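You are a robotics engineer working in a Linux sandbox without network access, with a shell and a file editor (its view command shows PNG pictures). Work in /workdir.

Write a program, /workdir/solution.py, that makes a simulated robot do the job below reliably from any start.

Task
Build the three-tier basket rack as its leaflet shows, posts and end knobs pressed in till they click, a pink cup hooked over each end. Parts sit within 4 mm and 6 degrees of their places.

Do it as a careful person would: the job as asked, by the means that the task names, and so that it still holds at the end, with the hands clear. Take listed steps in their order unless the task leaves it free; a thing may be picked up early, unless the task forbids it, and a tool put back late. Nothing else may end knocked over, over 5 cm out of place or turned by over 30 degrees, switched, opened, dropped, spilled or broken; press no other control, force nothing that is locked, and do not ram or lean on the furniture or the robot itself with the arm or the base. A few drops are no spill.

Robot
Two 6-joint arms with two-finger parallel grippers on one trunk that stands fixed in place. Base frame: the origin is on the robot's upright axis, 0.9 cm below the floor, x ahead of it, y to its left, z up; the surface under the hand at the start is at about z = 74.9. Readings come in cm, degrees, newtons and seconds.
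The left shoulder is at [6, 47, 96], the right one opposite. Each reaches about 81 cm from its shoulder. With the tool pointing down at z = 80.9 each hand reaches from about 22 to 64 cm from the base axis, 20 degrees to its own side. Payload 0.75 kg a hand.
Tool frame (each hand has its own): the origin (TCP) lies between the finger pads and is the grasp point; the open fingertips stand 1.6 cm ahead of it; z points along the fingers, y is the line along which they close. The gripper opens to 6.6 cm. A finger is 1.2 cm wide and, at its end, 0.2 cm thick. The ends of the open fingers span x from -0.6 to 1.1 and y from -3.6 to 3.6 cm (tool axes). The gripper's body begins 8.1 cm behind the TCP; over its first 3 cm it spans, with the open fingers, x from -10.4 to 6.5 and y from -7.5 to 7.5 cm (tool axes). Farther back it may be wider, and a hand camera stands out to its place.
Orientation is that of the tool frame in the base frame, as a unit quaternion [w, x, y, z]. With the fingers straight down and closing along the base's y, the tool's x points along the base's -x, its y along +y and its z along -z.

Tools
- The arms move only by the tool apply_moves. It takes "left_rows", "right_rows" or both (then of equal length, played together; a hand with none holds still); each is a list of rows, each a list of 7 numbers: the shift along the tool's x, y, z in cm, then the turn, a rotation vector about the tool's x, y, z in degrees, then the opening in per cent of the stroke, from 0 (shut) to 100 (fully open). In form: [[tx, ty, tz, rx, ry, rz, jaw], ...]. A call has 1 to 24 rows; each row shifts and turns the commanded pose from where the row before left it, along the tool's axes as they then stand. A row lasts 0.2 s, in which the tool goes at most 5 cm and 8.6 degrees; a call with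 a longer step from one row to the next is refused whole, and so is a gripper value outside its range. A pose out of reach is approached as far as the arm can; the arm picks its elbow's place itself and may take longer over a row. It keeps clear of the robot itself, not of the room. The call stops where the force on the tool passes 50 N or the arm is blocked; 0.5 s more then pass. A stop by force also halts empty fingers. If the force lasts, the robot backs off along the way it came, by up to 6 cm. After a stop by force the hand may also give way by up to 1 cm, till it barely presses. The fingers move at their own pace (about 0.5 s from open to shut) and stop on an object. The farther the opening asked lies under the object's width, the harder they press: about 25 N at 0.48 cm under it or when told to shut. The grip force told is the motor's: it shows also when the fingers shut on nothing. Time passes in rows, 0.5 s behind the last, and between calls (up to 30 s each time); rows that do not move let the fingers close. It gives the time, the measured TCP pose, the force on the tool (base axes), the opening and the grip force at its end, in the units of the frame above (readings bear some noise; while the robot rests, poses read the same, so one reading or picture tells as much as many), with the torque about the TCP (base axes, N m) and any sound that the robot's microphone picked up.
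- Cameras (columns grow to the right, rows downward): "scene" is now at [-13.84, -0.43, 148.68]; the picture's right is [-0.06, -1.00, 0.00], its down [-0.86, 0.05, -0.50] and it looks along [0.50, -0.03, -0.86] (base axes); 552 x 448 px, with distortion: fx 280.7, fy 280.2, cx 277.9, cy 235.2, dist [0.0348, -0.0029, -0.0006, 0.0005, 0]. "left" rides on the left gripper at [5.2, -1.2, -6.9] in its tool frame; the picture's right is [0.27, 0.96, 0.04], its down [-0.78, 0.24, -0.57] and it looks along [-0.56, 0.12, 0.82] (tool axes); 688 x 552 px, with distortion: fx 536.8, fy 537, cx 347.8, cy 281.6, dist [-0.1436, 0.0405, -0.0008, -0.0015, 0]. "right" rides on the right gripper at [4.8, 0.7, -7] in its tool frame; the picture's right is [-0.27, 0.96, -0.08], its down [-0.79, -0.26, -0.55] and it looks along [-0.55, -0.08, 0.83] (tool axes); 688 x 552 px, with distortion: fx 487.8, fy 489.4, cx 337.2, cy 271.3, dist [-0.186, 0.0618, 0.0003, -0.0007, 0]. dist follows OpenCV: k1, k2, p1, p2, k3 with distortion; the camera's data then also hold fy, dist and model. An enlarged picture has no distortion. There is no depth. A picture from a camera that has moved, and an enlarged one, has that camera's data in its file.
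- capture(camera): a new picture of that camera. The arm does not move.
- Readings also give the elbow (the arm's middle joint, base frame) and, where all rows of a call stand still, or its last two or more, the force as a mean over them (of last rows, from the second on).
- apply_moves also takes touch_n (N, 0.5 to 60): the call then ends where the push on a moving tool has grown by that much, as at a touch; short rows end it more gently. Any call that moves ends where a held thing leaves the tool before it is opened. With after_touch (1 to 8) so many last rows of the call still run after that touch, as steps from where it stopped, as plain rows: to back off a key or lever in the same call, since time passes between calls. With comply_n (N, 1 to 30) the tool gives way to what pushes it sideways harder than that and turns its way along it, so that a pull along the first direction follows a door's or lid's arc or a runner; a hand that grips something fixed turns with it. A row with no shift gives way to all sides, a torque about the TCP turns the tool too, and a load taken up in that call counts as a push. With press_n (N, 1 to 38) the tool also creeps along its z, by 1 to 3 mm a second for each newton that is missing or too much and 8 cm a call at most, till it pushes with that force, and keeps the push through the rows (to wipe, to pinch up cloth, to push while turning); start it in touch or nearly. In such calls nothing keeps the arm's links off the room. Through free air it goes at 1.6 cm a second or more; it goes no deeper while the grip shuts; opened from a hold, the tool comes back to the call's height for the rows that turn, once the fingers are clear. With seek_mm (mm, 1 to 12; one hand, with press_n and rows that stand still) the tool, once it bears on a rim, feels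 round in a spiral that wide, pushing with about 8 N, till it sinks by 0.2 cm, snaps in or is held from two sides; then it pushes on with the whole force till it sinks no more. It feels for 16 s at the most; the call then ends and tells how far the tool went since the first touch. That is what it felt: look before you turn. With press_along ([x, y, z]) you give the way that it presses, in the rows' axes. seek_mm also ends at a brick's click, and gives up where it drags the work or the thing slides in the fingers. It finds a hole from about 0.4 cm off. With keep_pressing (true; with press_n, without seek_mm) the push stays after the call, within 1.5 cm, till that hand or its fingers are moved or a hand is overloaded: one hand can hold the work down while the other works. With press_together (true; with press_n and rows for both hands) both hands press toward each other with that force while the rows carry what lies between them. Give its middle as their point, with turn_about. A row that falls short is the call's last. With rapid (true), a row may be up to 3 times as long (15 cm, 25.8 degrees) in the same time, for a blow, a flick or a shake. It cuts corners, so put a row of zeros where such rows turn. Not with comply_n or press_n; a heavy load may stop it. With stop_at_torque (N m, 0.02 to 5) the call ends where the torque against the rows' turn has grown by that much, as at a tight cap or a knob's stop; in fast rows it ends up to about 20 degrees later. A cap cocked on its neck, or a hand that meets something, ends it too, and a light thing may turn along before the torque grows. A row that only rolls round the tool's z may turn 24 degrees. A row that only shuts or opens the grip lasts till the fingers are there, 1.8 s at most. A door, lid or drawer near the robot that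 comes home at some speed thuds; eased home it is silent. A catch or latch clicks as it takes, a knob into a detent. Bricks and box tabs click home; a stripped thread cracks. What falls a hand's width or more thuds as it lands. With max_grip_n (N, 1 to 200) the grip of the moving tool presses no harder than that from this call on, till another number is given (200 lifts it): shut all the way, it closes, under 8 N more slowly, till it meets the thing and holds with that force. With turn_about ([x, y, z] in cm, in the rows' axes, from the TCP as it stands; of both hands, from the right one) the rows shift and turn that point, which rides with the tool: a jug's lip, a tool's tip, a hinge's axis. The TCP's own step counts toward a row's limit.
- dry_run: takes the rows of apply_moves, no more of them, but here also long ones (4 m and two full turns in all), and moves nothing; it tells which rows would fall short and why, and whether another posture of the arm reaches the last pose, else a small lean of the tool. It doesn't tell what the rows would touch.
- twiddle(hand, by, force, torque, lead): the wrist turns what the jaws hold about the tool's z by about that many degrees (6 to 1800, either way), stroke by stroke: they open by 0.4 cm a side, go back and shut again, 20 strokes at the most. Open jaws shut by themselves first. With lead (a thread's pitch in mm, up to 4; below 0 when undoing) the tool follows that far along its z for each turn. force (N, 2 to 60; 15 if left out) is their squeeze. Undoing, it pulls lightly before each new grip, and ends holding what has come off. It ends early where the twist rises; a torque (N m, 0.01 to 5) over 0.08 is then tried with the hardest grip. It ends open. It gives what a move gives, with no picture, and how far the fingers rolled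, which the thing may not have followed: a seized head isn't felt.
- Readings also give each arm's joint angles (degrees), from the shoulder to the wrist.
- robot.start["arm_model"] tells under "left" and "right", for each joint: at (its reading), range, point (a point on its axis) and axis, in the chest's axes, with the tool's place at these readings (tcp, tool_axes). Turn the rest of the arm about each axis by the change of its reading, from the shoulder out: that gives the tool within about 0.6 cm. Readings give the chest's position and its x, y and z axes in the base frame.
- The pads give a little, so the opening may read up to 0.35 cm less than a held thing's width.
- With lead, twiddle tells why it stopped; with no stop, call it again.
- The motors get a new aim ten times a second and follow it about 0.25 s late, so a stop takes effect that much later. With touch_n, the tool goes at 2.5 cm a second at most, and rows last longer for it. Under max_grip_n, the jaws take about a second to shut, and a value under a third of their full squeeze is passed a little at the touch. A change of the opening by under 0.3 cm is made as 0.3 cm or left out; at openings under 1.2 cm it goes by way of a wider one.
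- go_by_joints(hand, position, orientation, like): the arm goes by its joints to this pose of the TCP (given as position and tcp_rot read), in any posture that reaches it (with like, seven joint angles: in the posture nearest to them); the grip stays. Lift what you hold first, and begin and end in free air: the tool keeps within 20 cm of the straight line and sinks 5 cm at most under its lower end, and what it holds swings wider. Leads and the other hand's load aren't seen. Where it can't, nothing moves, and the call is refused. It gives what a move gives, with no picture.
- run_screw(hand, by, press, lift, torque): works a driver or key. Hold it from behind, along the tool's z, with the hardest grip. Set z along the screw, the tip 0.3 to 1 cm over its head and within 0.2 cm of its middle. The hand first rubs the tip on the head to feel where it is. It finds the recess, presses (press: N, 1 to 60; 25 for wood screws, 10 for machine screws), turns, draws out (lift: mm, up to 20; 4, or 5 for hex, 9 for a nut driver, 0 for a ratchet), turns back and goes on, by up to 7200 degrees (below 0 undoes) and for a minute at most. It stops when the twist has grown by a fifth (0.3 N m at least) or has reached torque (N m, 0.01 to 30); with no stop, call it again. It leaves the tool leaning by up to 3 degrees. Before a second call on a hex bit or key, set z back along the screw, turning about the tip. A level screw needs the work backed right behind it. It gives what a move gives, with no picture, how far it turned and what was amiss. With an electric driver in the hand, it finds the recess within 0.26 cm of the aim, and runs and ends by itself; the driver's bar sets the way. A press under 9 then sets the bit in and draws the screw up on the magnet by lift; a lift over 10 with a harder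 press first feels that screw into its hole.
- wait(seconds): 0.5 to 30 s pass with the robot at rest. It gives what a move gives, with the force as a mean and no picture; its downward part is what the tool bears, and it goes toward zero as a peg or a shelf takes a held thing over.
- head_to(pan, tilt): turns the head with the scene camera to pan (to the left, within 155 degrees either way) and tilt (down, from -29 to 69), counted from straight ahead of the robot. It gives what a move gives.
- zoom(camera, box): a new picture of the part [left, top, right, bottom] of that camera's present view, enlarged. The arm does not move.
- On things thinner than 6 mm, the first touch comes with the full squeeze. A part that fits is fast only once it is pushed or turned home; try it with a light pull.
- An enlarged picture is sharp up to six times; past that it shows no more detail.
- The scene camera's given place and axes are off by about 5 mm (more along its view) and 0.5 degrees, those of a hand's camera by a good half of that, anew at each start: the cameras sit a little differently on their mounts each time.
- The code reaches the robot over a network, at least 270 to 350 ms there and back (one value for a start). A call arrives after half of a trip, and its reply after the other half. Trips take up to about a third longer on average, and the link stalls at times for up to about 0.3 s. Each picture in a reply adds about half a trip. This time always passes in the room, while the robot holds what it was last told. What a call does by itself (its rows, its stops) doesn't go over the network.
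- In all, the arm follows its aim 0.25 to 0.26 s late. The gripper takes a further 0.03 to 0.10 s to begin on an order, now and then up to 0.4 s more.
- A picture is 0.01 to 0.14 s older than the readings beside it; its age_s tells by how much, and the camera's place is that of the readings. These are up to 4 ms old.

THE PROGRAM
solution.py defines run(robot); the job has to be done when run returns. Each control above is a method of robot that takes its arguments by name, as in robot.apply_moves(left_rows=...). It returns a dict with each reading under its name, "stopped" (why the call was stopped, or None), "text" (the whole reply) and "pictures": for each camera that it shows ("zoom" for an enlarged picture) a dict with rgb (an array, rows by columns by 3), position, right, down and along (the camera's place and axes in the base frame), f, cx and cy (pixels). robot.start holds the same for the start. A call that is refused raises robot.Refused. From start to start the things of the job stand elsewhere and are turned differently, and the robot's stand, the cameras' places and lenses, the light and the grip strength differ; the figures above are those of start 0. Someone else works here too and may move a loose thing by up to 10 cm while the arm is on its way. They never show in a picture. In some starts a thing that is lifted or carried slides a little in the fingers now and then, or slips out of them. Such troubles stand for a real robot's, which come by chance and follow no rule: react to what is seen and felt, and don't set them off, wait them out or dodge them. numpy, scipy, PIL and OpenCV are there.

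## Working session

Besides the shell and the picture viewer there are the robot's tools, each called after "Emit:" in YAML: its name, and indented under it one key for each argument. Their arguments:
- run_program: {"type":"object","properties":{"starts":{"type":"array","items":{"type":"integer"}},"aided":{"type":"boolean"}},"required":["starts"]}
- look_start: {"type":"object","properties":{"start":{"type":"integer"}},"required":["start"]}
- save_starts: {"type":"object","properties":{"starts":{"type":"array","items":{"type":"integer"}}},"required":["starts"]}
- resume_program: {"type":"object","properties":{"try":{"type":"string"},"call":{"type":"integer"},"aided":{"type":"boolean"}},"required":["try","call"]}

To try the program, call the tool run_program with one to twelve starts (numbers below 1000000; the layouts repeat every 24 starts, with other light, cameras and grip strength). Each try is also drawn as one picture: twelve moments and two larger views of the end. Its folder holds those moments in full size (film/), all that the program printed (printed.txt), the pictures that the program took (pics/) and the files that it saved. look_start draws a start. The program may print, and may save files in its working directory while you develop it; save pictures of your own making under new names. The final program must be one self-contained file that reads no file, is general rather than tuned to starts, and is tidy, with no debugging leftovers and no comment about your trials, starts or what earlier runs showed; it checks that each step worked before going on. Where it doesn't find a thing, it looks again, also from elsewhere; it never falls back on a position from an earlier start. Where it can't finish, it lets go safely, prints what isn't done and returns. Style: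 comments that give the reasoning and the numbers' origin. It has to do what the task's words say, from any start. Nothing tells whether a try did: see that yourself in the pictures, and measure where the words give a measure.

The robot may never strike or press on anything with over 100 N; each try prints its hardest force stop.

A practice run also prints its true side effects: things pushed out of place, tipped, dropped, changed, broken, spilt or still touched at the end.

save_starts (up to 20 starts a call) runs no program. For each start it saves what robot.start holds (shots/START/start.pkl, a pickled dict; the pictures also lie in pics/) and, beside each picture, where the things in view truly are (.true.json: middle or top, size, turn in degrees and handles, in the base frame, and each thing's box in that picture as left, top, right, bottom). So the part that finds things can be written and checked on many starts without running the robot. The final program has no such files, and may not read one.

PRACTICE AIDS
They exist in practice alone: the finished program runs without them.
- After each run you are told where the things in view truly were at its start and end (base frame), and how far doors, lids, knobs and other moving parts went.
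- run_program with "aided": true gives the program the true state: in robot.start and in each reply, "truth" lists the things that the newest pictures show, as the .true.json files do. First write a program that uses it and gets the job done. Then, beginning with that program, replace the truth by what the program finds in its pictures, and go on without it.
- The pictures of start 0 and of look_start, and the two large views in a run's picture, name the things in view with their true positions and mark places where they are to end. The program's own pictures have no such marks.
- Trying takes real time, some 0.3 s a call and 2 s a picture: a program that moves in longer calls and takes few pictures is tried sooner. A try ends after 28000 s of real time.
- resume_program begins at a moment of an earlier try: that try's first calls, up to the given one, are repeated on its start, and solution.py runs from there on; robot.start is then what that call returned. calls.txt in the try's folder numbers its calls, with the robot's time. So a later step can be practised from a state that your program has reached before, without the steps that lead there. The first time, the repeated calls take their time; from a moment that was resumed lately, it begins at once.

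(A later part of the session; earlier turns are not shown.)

```bash
cd /workdir && ls -la . src exp runs && cat src/10_geometry.py src/20_shapes.py
```

```text
.:
total 84
drwxr-xr-x  8 agent agent  4096 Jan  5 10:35 .
drwxr-xr-x 22 root  root   4096 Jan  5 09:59 ..
drwxr-xr-x  2 agent agent  4096 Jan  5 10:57 exp
-rw-r--r--  1 agent agent   583 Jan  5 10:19 mont.py
drwxr-xr-x  2 agent agent  4096 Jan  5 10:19 pics
drwxr-xr-x 15 agent agent  4096 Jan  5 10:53 runs
drwxr-xr-x 29 agent agent  4096 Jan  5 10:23 shots
-rw-r--r--  1 agent agent   230 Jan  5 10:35 show.py
-rw-r--r--  1 agent agent 37962 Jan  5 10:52 solution.py
drwxr-xr-x  2 agent agent  4096 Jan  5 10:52 src
drwxr-xr-x  3 agent agent  4096 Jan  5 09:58 start0

exp:
total 1312
drwxr-xr-x 2 agent agent    4096 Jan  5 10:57 .
drwxr-xr-x 8 agent agent    4096 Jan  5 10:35 ..
-rw-r--r-- 1 agent agent 1263684 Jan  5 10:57 cal.pkl
-rw-r--r-- 1 agent agent    3578 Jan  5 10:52 core.py
-rw-r--r-- 1 agent agent    1140 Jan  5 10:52 devlog.py
-rw-r--r-- 1 agent agent    1681 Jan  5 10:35 e1.py
-rw-r--r-- 1 agent agent    1581 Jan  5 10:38 e2.py
-rw-r--r-- 1 agent agent     832 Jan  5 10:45 e3.py
-rw-r--r-- 1 agent agent    1617 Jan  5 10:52 e4.py
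-rw-r--r-- 1 agent agent    3994 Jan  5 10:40 fit0.py
-rw-r--r-- 1 agent agent    1174 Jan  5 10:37 kin.py
-rw-r--r-- 1 agent agent    2671 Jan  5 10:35 lib0.py
-rw-r--r-- 1 agent agent     583 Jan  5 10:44 mont.py
-rw-r--r-- 1 agent agent    1728 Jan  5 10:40 t1.py
-rw-r--r-- 1 agent agent    1222 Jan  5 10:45 t2.py
-rw-r--r-- 1 agent agent     580 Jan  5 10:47 t3.py
-rw-r--r-- 1 agent agent    1648 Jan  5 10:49 t4.py
-rw-r--r-- 1 agent agent    3442 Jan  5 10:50 t5.py
-rw-r--r-- 1 agent agent    1318 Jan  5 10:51 t6.py
-rw-r--r-- 1 agent agent    2267 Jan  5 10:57 t7.py

runs:
total 60
drwxr-xr-x 15 agent agent 4096 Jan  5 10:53 .
drwxr-xr-x  8 agent agent 4096 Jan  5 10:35 ..
drwxr-xr-x  4 agent agent 4096 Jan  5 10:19 003_start0
drwxr-xr-x  4 agent agent 4096 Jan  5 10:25 005_start1
drwxr-xr-x  4 agent agent 4096 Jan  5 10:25 005_start2
drwxr-xr-x  4 agent agent 4096 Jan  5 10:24 005_start3
drwxr-xr-x  4 agent agent 4096 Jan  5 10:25 005_start4
drwxr-xr-x  4 agent agent 4096 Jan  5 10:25 005_start5
drwxr-xr-x  4 agent agent 4096 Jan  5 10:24 005_start7
drwxr-xr-x  4 agent agent 4096 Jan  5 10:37 006_start0
drwxr-xr-x  4 agent agent 4096 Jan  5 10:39 007_start0
drwxr-xr-x  4 agent agent 4096 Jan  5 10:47 008_start0
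drwxr-xr-x  4 agent agent 4096 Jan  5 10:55 009_start10
drwxr-xr-x  4 agent agent 4096 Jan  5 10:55 009_start13
drwxr-xr-x  4 agent agent 4096 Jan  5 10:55 009_start16

src:
total 52
drwxr-xr-x 2 agent agent  4096 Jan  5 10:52 .
drwxr-xr-x 8 agent agent  4096 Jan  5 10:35 ..
-rw-r--r-- 1 agent agent  3901 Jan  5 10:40 10_geometry.py
-rw-r--r-- 1 agent agent  8256 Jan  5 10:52 20_shapes.py
-rw-r--r-- 1 agent agent 13114 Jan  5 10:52 30_vision.py
-rw-r--r-- 1 agent agent  9934 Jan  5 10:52 40_arm.py
import itertools

import cv2
import numpy as np
from scipy import ndimage
from scipy.optimize import least_squares
from scipy.spatial import ConvexHull
from scipy.spatial.transform import Rotation

# ----------------------------------------------------------------------------
# Geometry. Lengths are in cm, angles in degrees, poses are 4 x 4 matrices.
# ----------------------------------------------------------------------------

X, Y, Z = np.eye(3)
norm = np.linalg.norm


def unit(v):
    v = np.asarray(v, float)
    return v / np.maximum(norm(v, axis=-1, keepdims=True), 1e-12)


def turn(vector):
    """The rotation matrix of a rotation vector."""
    return cv2.Rodrigues(np.radians(np.asarray(vector, float)))[0]


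def turn_of(R):
    return Rotation.from_matrix(R[:3, :3]).as_rotvec(degrees=True)


def angle(a, b):
    return float(np.degrees(np.arctan2(norm(np.cross(a, b)), np.dot(a, b))))


def swing(a, b):
    """The shortest rotation that takes direction a to direction b."""
    return turn(unit(np.cross(a, b)) * angle(a, b))


def heading(v):
    return float(np.degrees(np.arctan2(v[1], v[0])))


def toward(degrees):
    return np.array([np.cos(np.radians(degrees)), np.sin(np.radians(degrees)), 0.0])


def wrap(degrees, period=360.0):
    return (degrees + period / 2) % period - period / 2


def pose(p=(0, 0, 0), R=None):
    T = np.eye(4)
    T[:3, 3] = p
    if R is not None:
        T[:3, :3] = R
    return T


def inv(T):
    return pose(-T[:3, :3].T @ T[:3, 3], T[:3, :3].T)


def put(T, points):
    return np.asarray(points, float) @ T[:3, :3].T + T[:3, 3]


def nudge(v):
    """The pose of a shift v[:3] and a rotation vector v[3:]."""
    return pose(v[:3], turn(v[3:6]))


def gap(A, B):
    """The six numbers v with B = A @ nudge(v)."""
    D = inv(A) @ B
    return np.r_[D[:3, 3], turn_of(D)]


def squared(M):
    """The rotation nearest to a matrix whose entries were rounded."""
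    u, _, v = np.linalg.svd(M)
    return u @ v


def ring(radius, z, count=24, centre=(0, 0)):
    a = np.arange(count) * 2 * np.pi / count
    return np.c_[centre[0] + radius * np.cos(a), centre[1] + radius * np.sin(a), np.full(count, float(z))]


def corners(xs, ys, zs):
    return np.array(list(itertools.product(xs, ys, zs)), float)


class Convex:
    """A convex piece of a thing, for outlines, lines of sight and clearances."""

    def __init__(self, points, planes=None):
        self.points = np.asarray(points, float)
        if planes is None:
            planes = np.unique(ConvexHull(self.points).equations.round(5), axis=0)
        self.planes = planes
        self.centre = (self.points.max(0) + self.points.min(0)) / 2
        self.radius = norm(self.points - self.centre, axis=1).max()

    def at(self, T):
        normals = self.planes[:, :3] @ T[:3, :3].T
        return Convex(put(T, self.points), np.c_[normals, self.planes[:, 3] - normals @ T[:3, 3]])

    def distance(self, points):
        """Below 0 inside; outside it never exceeds the true distance."""
        return (points @ self.planes[:, :3].T + self.planes[:, 3]).max(axis=-1)

    def hides(self, eye, points, margin):
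        """Which lines of sight cross the piece when it is grown by margin."""
        a = self.planes[:, :3] @ eye + self.planes[:, 3] - margin
        b = (points - eye) @ self.planes[:, :3].T
        t = -a / np.where(abs(b) < 1e-9, 1e-9, b)
        enter = np.where(b <= -1e-9, t, 0.0).max(axis=1)
        leave = np.where(b > -1e-9, t, 1.0).min(axis=1)
        return np.maximum(enter, 0.0) < np.minimum(leave, 1.0)


def hidden(pieces, eye, points, margin):
    out = np.zeros(len(points), bool)
    rays = unit(points - eye)
    for piece in pieces:
        near = ~out & (norm(np.cross(rays, piece.centre - eye), axis=1) < piece.radius + 2 * abs(margin))
        if near.any():
            out[near] = piece.hides(eye, points[near], margin)
    return out


# ----------------------------------------------------------------------------
# Shapes. The measures are those of the kit at its nominal size, taken from
# close-up pictures; the kit at hand is a few per cent larger or smaller.
# ----------------------------------------------------------------------------


def tint_of(colour):
    """Weights of red, green and blue that rise with a colour's strength and, less, with its light."""
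    return (unit(np.array(colour, float) - np.mean(colour)) + 0.1).astype(np.float32)


def strokes(path, spacing):
    """Evenly spaced points along a polyline, with its direction there."""
    path = np.asarray(path, float)
    legs = np.diff(path, axis=0)
    ends = np.r_[0, np.cumsum(norm(legs, axis=1))]
    count = max(1, int(round(ends[-1] / spacing)))
    at = (np.arange(count) + 0.5) * ends[-1] / count
    leg = np.searchsorted(ends, at) - 1
    along = unit(legs[leg])
    return path[leg] + along * (at - ends[leg])[:, None], along


class Shape:
    """Convex pieces, and the edges that a camera sees of them.

    Edges are the outlines of the pieces in self.outlined and the borders of
    the faces that look up, which the room's light makes the brightest.
    """

    tint = None
    spacing = 0.2

    def __init__(self, kind, scale, pieces, outlined):
        self.kind, self.scale = kind, scale
        self.pieces = [Convex(np.asarray(points) * scale) for points in pieces]
        self.outlined = [Convex(np.asarray(points) * scale) for points in outlined]
        self.borders = []
        self.points = np.vstack([piece.points for piece in self.pieces])
        self.middle = (self.points.max(0) + self.points.min(0)) / 2
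        self.radius = norm(self.points - self.middle, axis=1).max()

    def border(self, path, spacing, closed=False):
        """Adds the border of a face that looks up; the face lies to the path's left."""
        path = np.asarray(path, float) * self.scale
        points, along = strokes(np.vstack([path, path[:1]]) if closed else path, spacing)
        self.borders.append((points, along, np.cross(along, Z)))

    def edges(self, eye):
        out = [tuple(a[(eye - border[0])[:, 2] > 0.5] for a in border) for border in self.borders]
        for piece in self.outlined:
            local = (piece.points - eye) @ swing(Z, unit(piece.centre - eye) + [1e-6, 0, 0])
            flat = (1000 * local[:, :2] / np.maximum(local[:, 2:], 0.2)).astype(np.float32)
            order = cv2.convexHull(flat, returnPoints=False).ravel()
            points, along = strokes(piece.points[np.r_[order, order[0]]], self.spacing)
            outward = unit(np.cross(along, points - eye))
            outward[((points - piece.centre) * outward).sum(1) < 0] *= -1
            # Where pieces overlap in the picture there is little contrast.
            others = [other for other in self.outlined if other is not piece]
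            keep = ~hidden(others, eye, eye + 3 * (points - eye), 0.02)
            out.append((points[keep], along[keep], outward[keep]))
        return tuple(np.vstack(column) for column in zip(*out))


def lathe(profile):
    return np.vstack([ring(radius, z) for radius, z in profile])


class Basket(Shape):
    """Origin in the middle of the top, x along the long walls."""

    COLOURS = {"purple": (110, 105, 180), "green": (60, 140, 105), "blue": (65, 125, 175)}
    SOCKETS = [(10, 7), (-10, 7), (-10, -7), (10, -7)]
    SLOTS = (-3.33, 3.33)

    def __init__(self, kind, scale):
        height = 4.8 if kind == "purple" else 4.0
        pieces = [corners((-10, 10), (-7, 7), (-4.0, -3.75))]
        pieces += [corners((-9, 9), (y - 0.15, y + 0.15), (-4, 0)) for y in (-7, 7)]
        pieces += [corners((x - 0.15, x + 0.15), (-6, 6), (-4, 0)) for x in (-10, 10)]
        pieces += [np.vstack([ring(1.25, z, 12, at) for z in (0, -height)]) for at in self.SOCKETS]
        super().__init__(kind, scale, pieces, [])
        self.tint = tint_of(self.COLOURS[kind])
        self.height = height * scale
        self.sockets = np.c_[self.SOCKETS, np.zeros(4)] * scale
        for at in self.SOCKETS:
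            self.border(ring(1.25, 0, 48, at), 0.25, closed=True)
            self.border(ring(0.75, -0.05, 48, at)[::-1], 0.3, closed=True)
        for side in (-1, 1):
            for face in (-1, 1):
                ends = side * face * np.array([1, -1])
                self.border([(8.6 * e, side * (7 + 0.15 * face), 0) for e in ends], 0.45)
                self.border([(side * (10 + 0.15 * face), -5.6 * e, 0) for e in ends], 0.45)


class Divider(Shape):
    """Origin in the middle, x along its length, z up."""

    tint = tint_of((165, 150, 45))
    spacing = 0.25

    def __init__(self, scale):
        plate = corners((-6.8, 6.8), (-0.15, 0.15), (-1.9, 1.9))
        super().__init__("divider", scale, [plate], [plate])
        self.half = np.array([6.8, 0.15, 1.9]) * scale
        self.border([(6.8, -0.15, 1.9), (6.8, 0.15, 1.9), (-6.8, 0.15, 1.9), (-6.8, -0.15, 1.9)], 0.3, closed=True)


class Pegged(Shape):
    """A post or a knob. Origin where it bears on the socket, the peg below it."""

    PEG = [(0.55, -1.4), (0.7, -1.2), (0.7, 0.1)]
    LENGTHS = {"long post": 7.0, "short post": 4.8}

    def __init__(self, kind, scale):
        if kind == "knob":
            length = 2.0
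            profiles = [[(1.25, 0), (1.25, 1.05), (1.16, 1.5), (0.8, 1.83), (0.1, 2.0)]]
        else:
            length = self.LENGTHS[kind]
            profiles = [[(1.2, 0), (1.2, 0.3), (1.0, 0.5)], [(1.01, 0.1), (1.01, length)],
                        [(0.7, length - 0.1), (0.7, length + 1.0), (0.43, length + 1.4)]]
        pieces = [lathe(profile) for profile in [self.PEG] + profiles]
        super().__init__(kind, scale, pieces, pieces)
        self.spacing = 0.12 if kind == "knob" else 0.18
        self.length, self.peg = length * scale, 1.4 * scale
        self.top = self.points[:, 2].max()
        self.girth = (2.5 if kind == "knob" else 2.0) * scale


def rounded(a, b, radius, z):
    """A rectangle with round corners, from its +x side round against the clock."""
    return np.array([np.array([sx * (a - radius), sy * (b - radius), z]) + radius * toward(90 * k + step)
                     for k, (sx, sy) in enumerate([(1, 1), (-1, 1), (-1, -1), (1, -1)])
                     for step in (0, 30, 60, 90)])


class Cup(Shape):
    """Origin in the middle of the rim, the hook toward +x."""

    tint = tint_of((165, 90, 120))
    spacing = 0.3

    def __init__(self, scale):
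        pieces = [corners((x - 0.1, x + 0.1), (-4.0, 4.0), (-5.1, 0)) for x in (-2.3, 2.3)]
        pieces += [corners((-2.2, 2.2), (y - 0.1, y + 0.1), (-5.1, 0)) for y in (-4.1, 4.1)]
        pieces += [corners((-2.1, 2.1), (-3.9, 3.9), (-5.2, -5.0)), corners((2.2, 3.2), (-2.5, 2.5), (0.07, 0.27)),
                   corners((3.0, 3.2), (-2.5, 2.5), (-1.4, 0.27))]
        body = np.vstack([rounded(2.4, 4.2, 0.58, z) for z in (0, -4.9)] + [rounded(2.15, 3.95, 0.4, -5.2)])
        super().__init__("cup", scale, pieces, [body])
        for inset, way in ((0.0, 1), (0.19, -1)):
            a = 2.4 - inset
            self.border(np.vstack([(a, 2.5, 0), rounded(a, 4.2 - inset, 0.58 - inset, 0), (a, -2.5, 0)])[::way], 0.3)
        self.border([(3.18, -2.5, 0.27), (3.18, 2.5, 0.27), (2.2, 2.5, 0.27), (2.2, -2.5, 0.27)], 0.2, closed=True)


class Fingers(Shape):
    """The two black fingers at an opening, in the tool's axes."""

    tint = np.float32([-0.45, -0.45, -0.45])
    spacing = 0.14

    def __init__(self, width):
        blade = np.vstack([corners((0.02, 1.0), (-0.09, 0.07), [1.6]), corners((-2.09, 2.21), (0.49, 2.67), [-4.4])])
        root = np.vstack([corners((-1.8, 2.0), (0.4, 2.3), [-3.4]), corners((-2.6, 3.1), (0.5, 3.0), (-4.9, -6.2)),
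                          corners((-2.0, 2.0), (0.5, 2.7), [-8.1])])
        pieces = [(points + Y * width / 2) * [1, side, 1] for points in (blade, root) for side in (-1, 1)]
        super().__init__("fingers", 1.0, pieces, pieces[:2])

    def edges(self, eye):
        edges = super().edges(eye)
        return tuple(column[edges[0][:, 2] > -2.8] for column in edges)


def block(kind, *ranges):
    """An obstacle that is a box."""
    return Shape(kind, 1.0, [corners(*ranges)], [])
```

```bash
cd /workdir && cat src/30_vision.py src/40_arm.py
```

```text
# ----------------------------------------------------------------------------
# Vision. Everything is measured the same way: a shape's edges are drawn into
# the pictures, and the poses are shifted till they lie on the edges seen there.
# ----------------------------------------------------------------------------

# Neighbouring samples of one edge err together, so each is trusted to 2 pixels
# only, although an edge is found to about a quarter of a pixel.
EDGE_SIGMA = 2.0


class Frame:
    """An uncertain pose within a parent frame (None: the world)."""

    def __init__(self, T, spread=None, parent=None):
        self.parent = parent
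        self.expect(T, spread)

    def expect(self, T, spread=None):
        """spread: six standard deviations or a covariance, in own axes; None fixes the pose."""
        self.T, self.prior = T.copy(), T.copy()
        self.cov = self.info = None
        if spread is not None:
            spread = np.asarray(spread, float)
            self.cov = np.diag(spread ** 2) if spread.ndim == 1 else spread
            self.info = np.linalg.inv(self.cov)

    @property
    def world(self):
        return self.T if self.parent is None else self.parent.world @ self.T

    def chain(self):
        return [self] + (self.parent.chain() if self.parent else [])


class Thing(Frame):
    """A frame with a shape."""

    def __init__(self, shape, T, spread=None, parent=None):
        super().__init__(T, spread, parent)
        self.shape = shape
        self._placed = (None, None, None)

    @property
    def pieces(self):
        T = self.world
        if self._placed[0] is not self.shape or not np.array_equal(T, self._placed[1]):
            self._placed = (self.shape, T.copy(), [piece.at(T) for piece in self.shape.pieces])
        return self._placed[2]

    @property
    def middle(self):
        return put(self.world, self.shape.middle)


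class Picture(Frame):
    """A picture; as a frame it is its camera (x right, y down, z along the view)."""

    def __init__(self, data):
        axes = squared(np.array([data["right"], data["down"], data["along"]]).T)
        super().__init__(pose(data["position"], axes))
        raw = data["rgb"].astype(np.float32)
        self.rgb = cv2.GaussianBlur(raw, (0, 0), 0.7)
        self.size = np.array(raw.shape[1::-1])
        self.f = np.array([data["f"], data.get("fy", data["f"])])
        self.c = np.array([data["cx"], data["cy"]])
        self.dist = np.array(data.get("dist", np.zeros(5)), float)
        self.grain = max(0.5, 1.5 * float(np.median(abs(raw - self.rgb))))
        self._slopes = {}

    def project(self, local):
        """Pixels of points in the camera's axes, by OpenCV's lens model."""
        x = local[..., :2] / np.maximum(local[..., 2:], 0.3)
        u, v = x[..., :1], x[..., 1:]
        r2 = np.minimum(u * u + v * v, 1.6)
        k1, k2, p1, p2, _ = self.dist
        skew = np.concatenate([2 * p1 * u * v + p2 * (r2 + 2 * u * u), p1 * (r2 + 2 * v * v) + 2 * p2 * u * v], -1)
        return (x * (1 + k1 * r2 + k2 * r2 * r2) + skew) * self.f + self.c

    def pixels(self, points):
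        return self.project(put(inv(self.world), points))

    def rays(self, uv):
        K = np.array([[self.f[0], 0, self.c[0]], [0, self.f[1], self.c[1]], [0, 0, 1]])
        x = cv2.undistortPoints(np.array(uv, float).reshape(-1, 1, 2), K, self.dist).reshape(-1, 2)
        return unit(np.c_[x, np.ones(len(x))]) @ self.world[:3, :3].T

    def at_height(self, uv, z):
        rays, eye = self.rays(uv), self.world[:3, 3]
        return eye + rays * (z - eye[2]) / rays[:, 2:]

    def shows(self, uv, border=4):
        return ((uv > border) & (uv < self.size - 1 - border)).all(axis=-1)

    def colours(self, uv):
        uv = np.asarray(uv, np.float32)
        grid = uv.reshape(len(uv), -1, 2)
        return cv2.remap(self.rgb, grid, None, cv2.INTER_LINEAR,
                         borderMode=cv2.BORDER_REPLICATE).reshape(*uv.shape[:-1], 3)

    def per_cm(self, point):
        return self.f[0] / max(put(inv(self.world), point)[2], 5.0)

    def slopes(self, tint):
        """Edge directions at half size, all clear edges counting alike.

        With a tint they point to where that colour fades. Without, either side
        may be the brighter one, so the angle is doubled.
        """
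        key = None if tint is None else tuple(tint)
        if key not in self._slopes:
            image = cv2.GaussianBlur(self.rgb if tint is None else self.rgb @ tint, (0, 0), 1.1)
            gx, gy = (cv2.Sobel(image, cv2.CV_32F, *d) / 8 for d in ((1, 0), (0, 1)))
            floor = 0.5 + 0.4 * self.grain
            if tint is None:
                field = np.dstack([(gx * gx - gy * gy).sum(2), 2 * (gx * gy).sum(2)])
                field /= ((gx * gx + gy * gy).sum(2) + 3 * floor ** 2)[..., None]
            else:
                field = -np.dstack([gx, gy]) / (np.hypot(gx, gy) + floor)[..., None]
            self._slopes[key] = np.ascontiguousarray(cv2.GaussianBlur(field, (0, 0), 0.8)[::2, ::2])
        return self._slopes[key]


class Sight:
    """The edges of one thing as one picture should show them."""

    def __init__(self, picture, thing, screens=()):
        self.picture, self.thing = picture, thing
        self.screens = [other for other in screens if other is not thing]
        self.support, self.count = 0.0, 0

    def draw(self, T=None, border=4):
        picture = self.picture
        T = self.thing.world if T is None else T
        eye = picture.world[:3, 3]
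        points, along, outward = self.thing.shape.edges(put(inv(T), eye))
        M = inv(picture.world) @ T
        uv = picture.project(put(M, points))
        keep = picture.shows(uv, border) & (put(M, points)[:, 2] > 1.5)
        pieces = [piece for other in self.screens for piece in other.pieces]
        # The line of sight ends 3 mm short, so that a thing is not hidden by what it merely touches.
        world = put(T, points[keep])
        keep[keep] = ~hidden(pieces, eye, world + 0.3 * unit(eye - world), 0.06)
        self.points, self.uv = points[keep], uv[keep]
        tangent = unit(picture.project(put(M, self.points + 0.01 * along[keep])) - self.uv)
        self.normal = np.c_[tangent[:, 1], -tangent[:, 0]]
        out = picture.project(put(M, self.points + 0.01 * outward[keep])) - self.uv
        self.normal[(out * self.normal).sum(1) < 0] *= -1
        return len(self.points)

    def scores(self, reach):
        """How well the drawn edges match at each shift (in steps of 2 pixels) up to reach."""
        r = int(reach / 2) + 1
        cells = np.round(self.uv / 2).astype(int)
        low, high = cells.min(0), cells.max(0) + 1
        n = self.normal
        if self.thing.shape.tint is None:
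            n = np.c_[n[:, 0] ** 2 - n[:, 1] ** 2, 2 * n[:, 0] * n[:, 1]]
        template = np.zeros((*(high - low)[::-1], 2), np.float32)
        np.add.at(template, tuple((cells - low).T[::-1]), n)
        window = cv2.warpAffine(self.picture.slopes(self.thing.shape.tint), np.c_[np.eye(2), r - low],
                                tuple(int(v) for v in high - low + 2 * r), flags=cv2.INTER_NEAREST)
        return cv2.matchTemplate(window, template, cv2.TM_CCORR), r

    def slide(self, reach_cm, poses=(None,)):
        """Finds the thing roughly: the best of the poses, slid about in the picture."""
        reach = reach_cm * self.picture.per_cm(self.thing.middle)
        best = (0.0, None, None)
        for T in poses:
            if self.draw(T, border=-reach / 2) < 12:
                continue
            table, r = self.scores(reach)
            _, score, _, at = cv2.minMaxLoc(table)
            score /= len(self.points) + 20
            if score > best[0]:
                best = (score, T, 2.0 * (np.array(at) - r))
        score, T, shift = best
        if shift is None:
            self.points = self.points[:0]
        else:
            self.draw(T, border=-reach / 2)
            self.found, self.weight = self.uv + shift, np.ones(len(self.uv))
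        return score, T

    def snap(self, reach):
        """Finds each edge sample's edge within reach pixels along its normal."""
        if not self.draw():
            return
        steps = np.arange(-reach - 1, reach + 1.01, 0.5)
        line = self.uv[:, None] + steps[None, :, None] * self.normal[:, None]
        side = 1.5 * self.normal[:, None, ::-1] * [1, -1]
        colours = sum(self.picture.colours(line + k * side) for k in (-1, 0, 1)) / 3
        fall = colours[:, :-2] - colours[:, 2:]
        tint = self.thing.shape.tint
        fall = norm(fall, axis=2) / 1.4 if tint is None else fall @ tint
        before, here, after, steps = fall[:, :-2], fall[:, 1:-1], fall[:, 2:], steps[2:-2]
        least = 0.6 + 0.6 * self.picture.grain
        peaks = np.where((here >= before) & (here > after) & (here > least), here, 0.0)
        # The root keeps a strong edge nearby from outbidding the thing's own, weaker one.
        pick = np.arange(len(peaks)), (np.sqrt(peaks) * np.exp(-0.5 * (steps / reach) ** 2)).argmax(1)
        bend = np.minimum(before[pick] - 2 * here[pick] + after[pick], -1e-6)
        offset = steps[pick[1]] + 0.25 * np.clip((before[pick] - after[pick]) / bend, -1, 1)
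        self.found = self.uv + offset[:, None] * self.normal
        self.weight = np.minimum(peaks[pick] / (3 * least), 1.0)

    def misses(self):
        """Each sample's miss in pixels, its place in the world and the miss's gradient there."""
        world = put(self.thing.world, self.points)
        uv = self.picture.pixels(world[None] + np.vstack([np.zeros(3), 0.01 * np.eye(3)])[:, None])
        miss = ((uv - self.found) * self.normal).sum(2)
        return miss[0], world, (miss[1:] - miss[0]).T / 0.01


def adjust(sights, tolerance, rounds=3):
    """Robust Gauss-Newton steps on all uncertain frames behind the sights."""
    frames = []
    for sight in sights:
        frames += [f for f in dict.fromkeys(sight.thing.chain() + sight.picture.chain())
                   if f.info is not None and f not in frames]
    if not frames:
        return
    slots = {frame: slice(6 * i, 6 * i + 6) for i, frame in enumerate(frames)}
    for _ in range(rounds):
        A, b = np.zeros((6 * len(frames),) * 2), np.zeros(6 * len(frames))
        for frame, slot in slots.items():
            A[slot, slot] = frame.info
            b[slot] = frame.info @ gap(frame.T, frame.prior)
        for sight in sights:
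            if not len(sight.points):
                continue
            miss, world, slope = sight.misses()
            J = np.zeros((len(miss), len(b)))
            for sign, chain in ((1, sight.thing.chain()), (-1, sight.picture.chain())):
                for frame in chain:
                    if frame in slots:
                        W = frame.world
                        moment = np.radians(np.cross(world - W[:3, 3], slope))
                        J[:, slots[frame]] += sign * np.c_[slope @ W[:3, :3], moment @ W[:3, :3]]
            weight = sight.weight / (1 + (miss / tolerance) ** 2) ** 2 / EDGE_SIGMA ** 2
            A += J.T @ (J * weight[:, None])
            b -= J.T @ (miss * weight)
        cov = np.linalg.inv(A)
        step = cov @ b
        for frame, slot in slots.items():
            frame.T = frame.T @ nudge(step[slot])
            frame.cov = cov[slot, slot]


def refine(sights, reaches=(7, 4, 2.5, 2.5)):
    """Fits the sights' frames, and notes the share of each sight's edges that was found."""
    for reach in reaches:
        for sight in sights:
            sight.snap(reach)
        adjust(sights, 0.6 * reach)
    for sight in sights:
        sight.count = len(sight.points)
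        sight.support = float(np.mean((abs(sight.misses()[0]) < 1.3) & (sight.weight > 0))) if sight.count else 0.0


def locate(sights, reach_cm, tries=10, enough=0.88):
    """Fits from several first guesses, drawn from the frames' spreads, and keeps the best.

    One fit alone can settle a little way along a wall, where most edges still match.
    """
    frames = list(dict.fromkeys(f for s in sights for f in s.thing.chain() + s.picture.chain() if f.info is not None))
    first = [frame.T.copy() for frame in frames]
    dice = np.random.default_rng(1)
    best = (-np.inf, first)
    for attempt in range(tries):
        for frame, T in zip(frames, first):
            scatter = np.linalg.cholesky(np.linalg.inv(frame.info)) @ dice.normal(size=6)
            frame.T = T @ nudge(scatter * (attempt > 1))
        if attempt:
            for sight in sights:
                sight.slide(reach_cm)
            adjust(sights, 200.0)
        refine(sights, (12, 8, 5, 3) if attempt else (6, 4, 3))
        share = sum(s.support * s.count for s in sights) / (sum(s.count for s in sights) + 10)
        strain = sum(gap(f.prior, f.T) @ f.info @ gap(f.prior, f.T) for f in frames)
        if share - 0.002 * strain > best[0]:
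            best = (share - 0.002 * strain, [frame.T.copy() for frame in frames])
        if best[0] > enough:
            break
    for frame, T in zip(frames, best[1]):
        frame.T = T
    refine(sights, (3, 2.5))


# ----------------------------------------------------------------------------
# The robot: its link, its scene camera and its arms.
# ----------------------------------------------------------------------------

STROKE = 6.6
# Lengths and limits (less a margin) of the arm that robot.start["arm_model"] describes.
# Its upper arm is cranked, so the elbow is straight at a reading of CRANK.
UPPER_ARM, FOREARM, HAND, CRANK = 30.59, 30.0, 20.0, 11.31
JOINT_LOW = np.array([-120, -70, 0, -100, 14, -168])
JOINT_HIGH = np.array([120, 66, 160, 100, 120, 168])
# Farther from the shoulder the wrist has so little lever on the elbow that the
# elbow's friction alone reads as a force near the robot's stop at 50 N.
WRIST_REACH = 58.3
DOWN = np.diag([-1.0, 1.0, -1.0])


class Setback(Exception):
    """A step did not work; it may when it is begun anew."""


class Link:
    """The robot, with its latest readings and the sounds heard so far."""

    def __init__(self, robot):
        self.robot, self.state = robot, robot.start
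        self.clicks = 0

    def call(self, name, **arguments):
        try:
            reply = getattr(self.robot, name)(**arguments)
        except self.robot.Refused as refusal:
            raise Setback(f"{name} was refused: {refusal}") from None
        if "left_position" in reply:
            self.state = reply
        self.clicks += reply["text"].count("click")
        return reply

    def zoom(self, camera, view, points):
        """An enlarged picture that holds the points, and is still sharp (6 times at most)."""
        uv = view.pixels(points)
        share = np.clip((np.ptp(uv, axis=0) / view.size).max(), 1 / 6, 0.99)
        half = view.size * share / 2
        centre = np.clip((uv.min(0) + uv.max(0)) / 2, half, view.size - half)
        box = [int(v) for v in np.r_[centre - half, centre + half]]
        picture = Picture(self.call("zoom", camera=camera, box=box)["pictures"]["zoom"])
        picture.parent = view
        picture.expect(pose())
        return picture


class Arm:
    """One arm. Poses are true ones in the world unless they are called readings or aims."""

    def __init__(self, link, side):
        self.link, self.side = link, side
        start = link.robot.start
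        self.sign = 1 if side == "left" else -1
        self.shoulder = np.array(start["arm_model"][side]["point"][1]) + start["chest position"]
        self.aim, self.opening = self.reading(), STROKE
        self.flaws = np.zeros(len(FLAW_SPREAD))
        self.flaws_cov = np.diag(FLAW_SPREAD ** 2)
        self.tool = Thing(Fingers(self.width), self.aim)
        self.camera = Picture(start["pictures"][side])
        self.camera.parent = self.tool
        # The task gives the hand cameras' error as some 3 mm and 0.3 degrees.
        self.camera.expect(inv(self.aim) @ self.camera.T, [0.2, 0.2, 0.3, 0.25, 0.25, 0.3])
        lens = put(self.camera.T, -1.2 * Z)
        self.body = Thing(Shape("hand", 1.0, [
            corners((-3.4, 3.4), (-7.5, 7.5), (-11.1, -8.1)), corners((-10.4, -3), (-2.6, 2.6), (-15.5, -9.5)),
            corners((-3.3, 3.3), (-3.3, 3.3), (-23, -11)), put(self.camera.T, corners((-1, 1), (-1, 1), (-2.2, -0.2)))
        ], []), pose(), parent=self.tool)
        self.body_balls = np.array([[x, y, -9.6, 1.8] for x in (-1.7, 1.7) for y in (-6, -3, 0, 3, 6)]
                                   + [[0, 0, z, 3.4] for z in (-13.5, -17, -20)]
                                   + [[-7.4, 0, -12.5, 3.4], [*lens, 1.7]])
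        self.held = None
        self.refresh()

    # --- readings

    def reading(self):
        w, x, y, z = self.link.state[self.side + "_tcp_rot"]
        return pose(self.link.state[self.side + "_position"], Rotation.from_quat([x, y, z, w]).as_matrix())

    @property
    def width(self):
        return self.link.state[self.side + "_width"]

    def refresh(self):
        """Sets the tool's frame from the newest readings."""
        reading = self.reading()
        effects = self.flaw_effects(reading)
        self.tool.shape = Fingers(self.width)
        self.tool.expect(reading @ nudge(effects @ self.flaws),
                         effects @ self.flaws_cov @ effects.T + np.diag(PLAY ** 2))

    # --- kinematics: waist, shoulder, elbow, forearm roll, wrist pitch, wrist roll

    def stretch(self, T):
        return norm(T[:3, 3] - HAND * T[:3, 2] - self.shoulder)

    def joints(self, T):
        wrist = T[:3, 3] - HAND * T[:3, 2] - self.shoulder
        bend = np.arccos(np.clip((wrist @ wrist - UPPER_ARM ** 2 - FOREARM ** 2) / (2 * UPPER_ARM * FOREARM), -1, 1))
        lean = (np.arctan2(norm(wrist[:2]), wrist[2])
                - np.arctan2(FOREARM * np.sin(bend), UPPER_ARM + FOREARM * np.cos(bend)))
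        M = (turn(Z * heading(wrist)) @ turn(Y * np.degrees(lean + bend))).T @ T[:3, :3]
        hand = np.degrees([np.arctan2(M[1, 2], M[0, 2]), np.arccos(np.clip(M[2, 2], -1, 1)),
                           np.arctan2(M[2, 1], -M[2, 0])])
        return np.r_[heading(wrist), np.degrees(lean) - CRANK, np.degrees(bend) + CRANK, hand]

    def links(self, q):
        """The tool's pose at joint angles q, and a point and the axis of each joint."""
        waist = turn(Z * q[0])
        forearm = waist @ turn(Y * (q[1] + q[2]))
        rolled = forearm @ turn(Z * q[3])
        R = rolled @ turn(Y * q[4]) @ turn(Z * q[5])
        elbow = self.shoulder + UPPER_ARM * (waist @ turn(Y * (q[1] + CRANK)))[:, 2]
        wrist = elbow + FOREARM * forearm[:, 2]
        points = np.array([self.shoulder, self.shoulder, elbow, wrist, wrist, wrist])
        axes = np.array([Z, waist[:, 1], waist[:, 1], forearm[:, 2], rolled[:, 1], R[:, 2]])
        return pose(wrist + HAND * R[:, 2], R), points, axes

    def flaw_effects(self, reading):
        """How each flaw of the arm (see FLAW_SPREAD) moves the tool off its reading, in the tool's axes."""
        q = self.joints(reading)
        T, points, axes = self.links(q)
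        p, R = T[:3, 3], T[:3, :3]
        joint = np.c_[np.radians(np.cross(axes, p - points)), axes]
        lever = (np.cross(p - 12 * R[:, 2] - points, -Z) * axes).sum(1) / [1, 50, 30, 8, 8, 1]
        shifts = np.vstack([np.eye(3), unit(np.diff(points[1:4], axis=0))])
        world = np.vstack([joint, joint * ((q - [-45 * self.sign, 30, 70, 0, 70, 0]) / 60)[:, None],
                           (joint * lever[:, None])[1:5], np.c_[shifts, np.zeros((5, 3))],
                           np.c_[np.radians(np.cross([X, Y], p - self.shoulder)), [X, Y]]])
        return np.c_[np.c_[world[:, :3] @ R, world[:, 3:] @ R].T, np.eye(6)]

    def reading_for(self, T):
        reading = T
        for _ in range(3):
            reading = T @ inv(nudge(self.flaw_effects(reading) @ self.flaws))
        return reading

    def strain(self, T):
        """0 for a pose that the arm takes with ease, up to about 1 at its limits, infinite beyond."""
        if self.stretch(T) > WRIST_REACH + 2:
            return np.inf
        reading = T @ inv(nudge(self.flaw_effects(T) @ self.flaws))
        q = self.joints(reading)
        room = min((q - JOINT_LOW).min() / 15, (JOINT_HIGH - q).min() / 15, (WRIST_REACH - self.stretch(reading)) / 4)
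        return np.inf if room < 0 else max(0.0, 1 - room) ** 2

    # --- motion

    def play(self, aims, opening=None, rest=0, **options):
        """Sends the arm through a list of aims, one row each; rest rows stand still at the end."""
        if opening is not None:
            self.opening = float(np.clip(opening, 0, STROKE))
        aims = list(aims)
        aims += [aims[-1] if aims else self.aim] * rest
        for first in range(0, len(aims), 24):
            part = aims[first:first + 24]
            rows = [[float(v) for v in gap(a, b)] + [100 * self.opening / STROKE]
                    for a, b in zip([self.aim] + part, part)]
            reply = self.link.call("apply_moves", **{self.side + "_rows": rows}, **options)
            self.aim = self.reading() if reply["stopped"] else part[-1]
            self.refresh()
            if reply["stopped"]:
                raise Setback(f"the {self.side} arm was stopped: {reply['stopped']}")

    def line(self, aim, pace=3.0):
        """Aims along the straight line from the present one, at most pace cm apart."""
        step = gap(self.aim, aim)
        count = int(max(norm(step[:3]) / pace, norm(step[3:]) / 8)) + 1
        return [self.aim @ nudge(step * (i + 1) / count) for i in range(count)]

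    def sweep(self, readings, pace=4.0):
        """Aims through the readings, straight in the joints, which keeps within their limits."""
        aims = []
        for a, b in zip(readings, readings[1:]):
            qa, qb = self.joints(a), self.joints(b)
            count = 1
            while True:
                leg = [self.links(qa + (qb - qa) * t)[0] for t in np.linspace(0, 1, count + 1)]
                steps = np.array([gap(c, d) for c, d in zip(leg, leg[1:])])
                excess = max(norm(steps[:, :3], axis=1).max() / pace, norm(steps[:, 3:], axis=1).max() / 8)
                if excess <= 1:
                    break
                count = int(count * excess) + 1
            aims += leg[1:]
        return aims

    def picture(self):
        """A picture from the hand's camera, which hangs on the tool's frame as it is now."""
        picture = Picture(self.link.call("capture", camera=self.side)["pictures"][self.side])
        picture.parent = self.camera
        picture.expect(pose())
        return picture


# What may be off in an arm, and by how much (degrees or cm): each joint's zero and its
# gain per 60 degrees, the sag of four joints, the shoulder's place, the two long links,
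# the lean of the base, and the tool's own pose.
FLAW_SPREAD = np.array([1.5] * 6 + [0.4] * 6 + [0.8] * 4 + [0.4] * 3 + [0.2] * 2 + [0.4] * 2 + [0.5] * 3 + [1.5] * 3)
# What those flaws leave unexplained of the tool's pose.
PLAY = np.array([0.1, 0.1, 0.1, 0.3, 0.3, 0.3])
```

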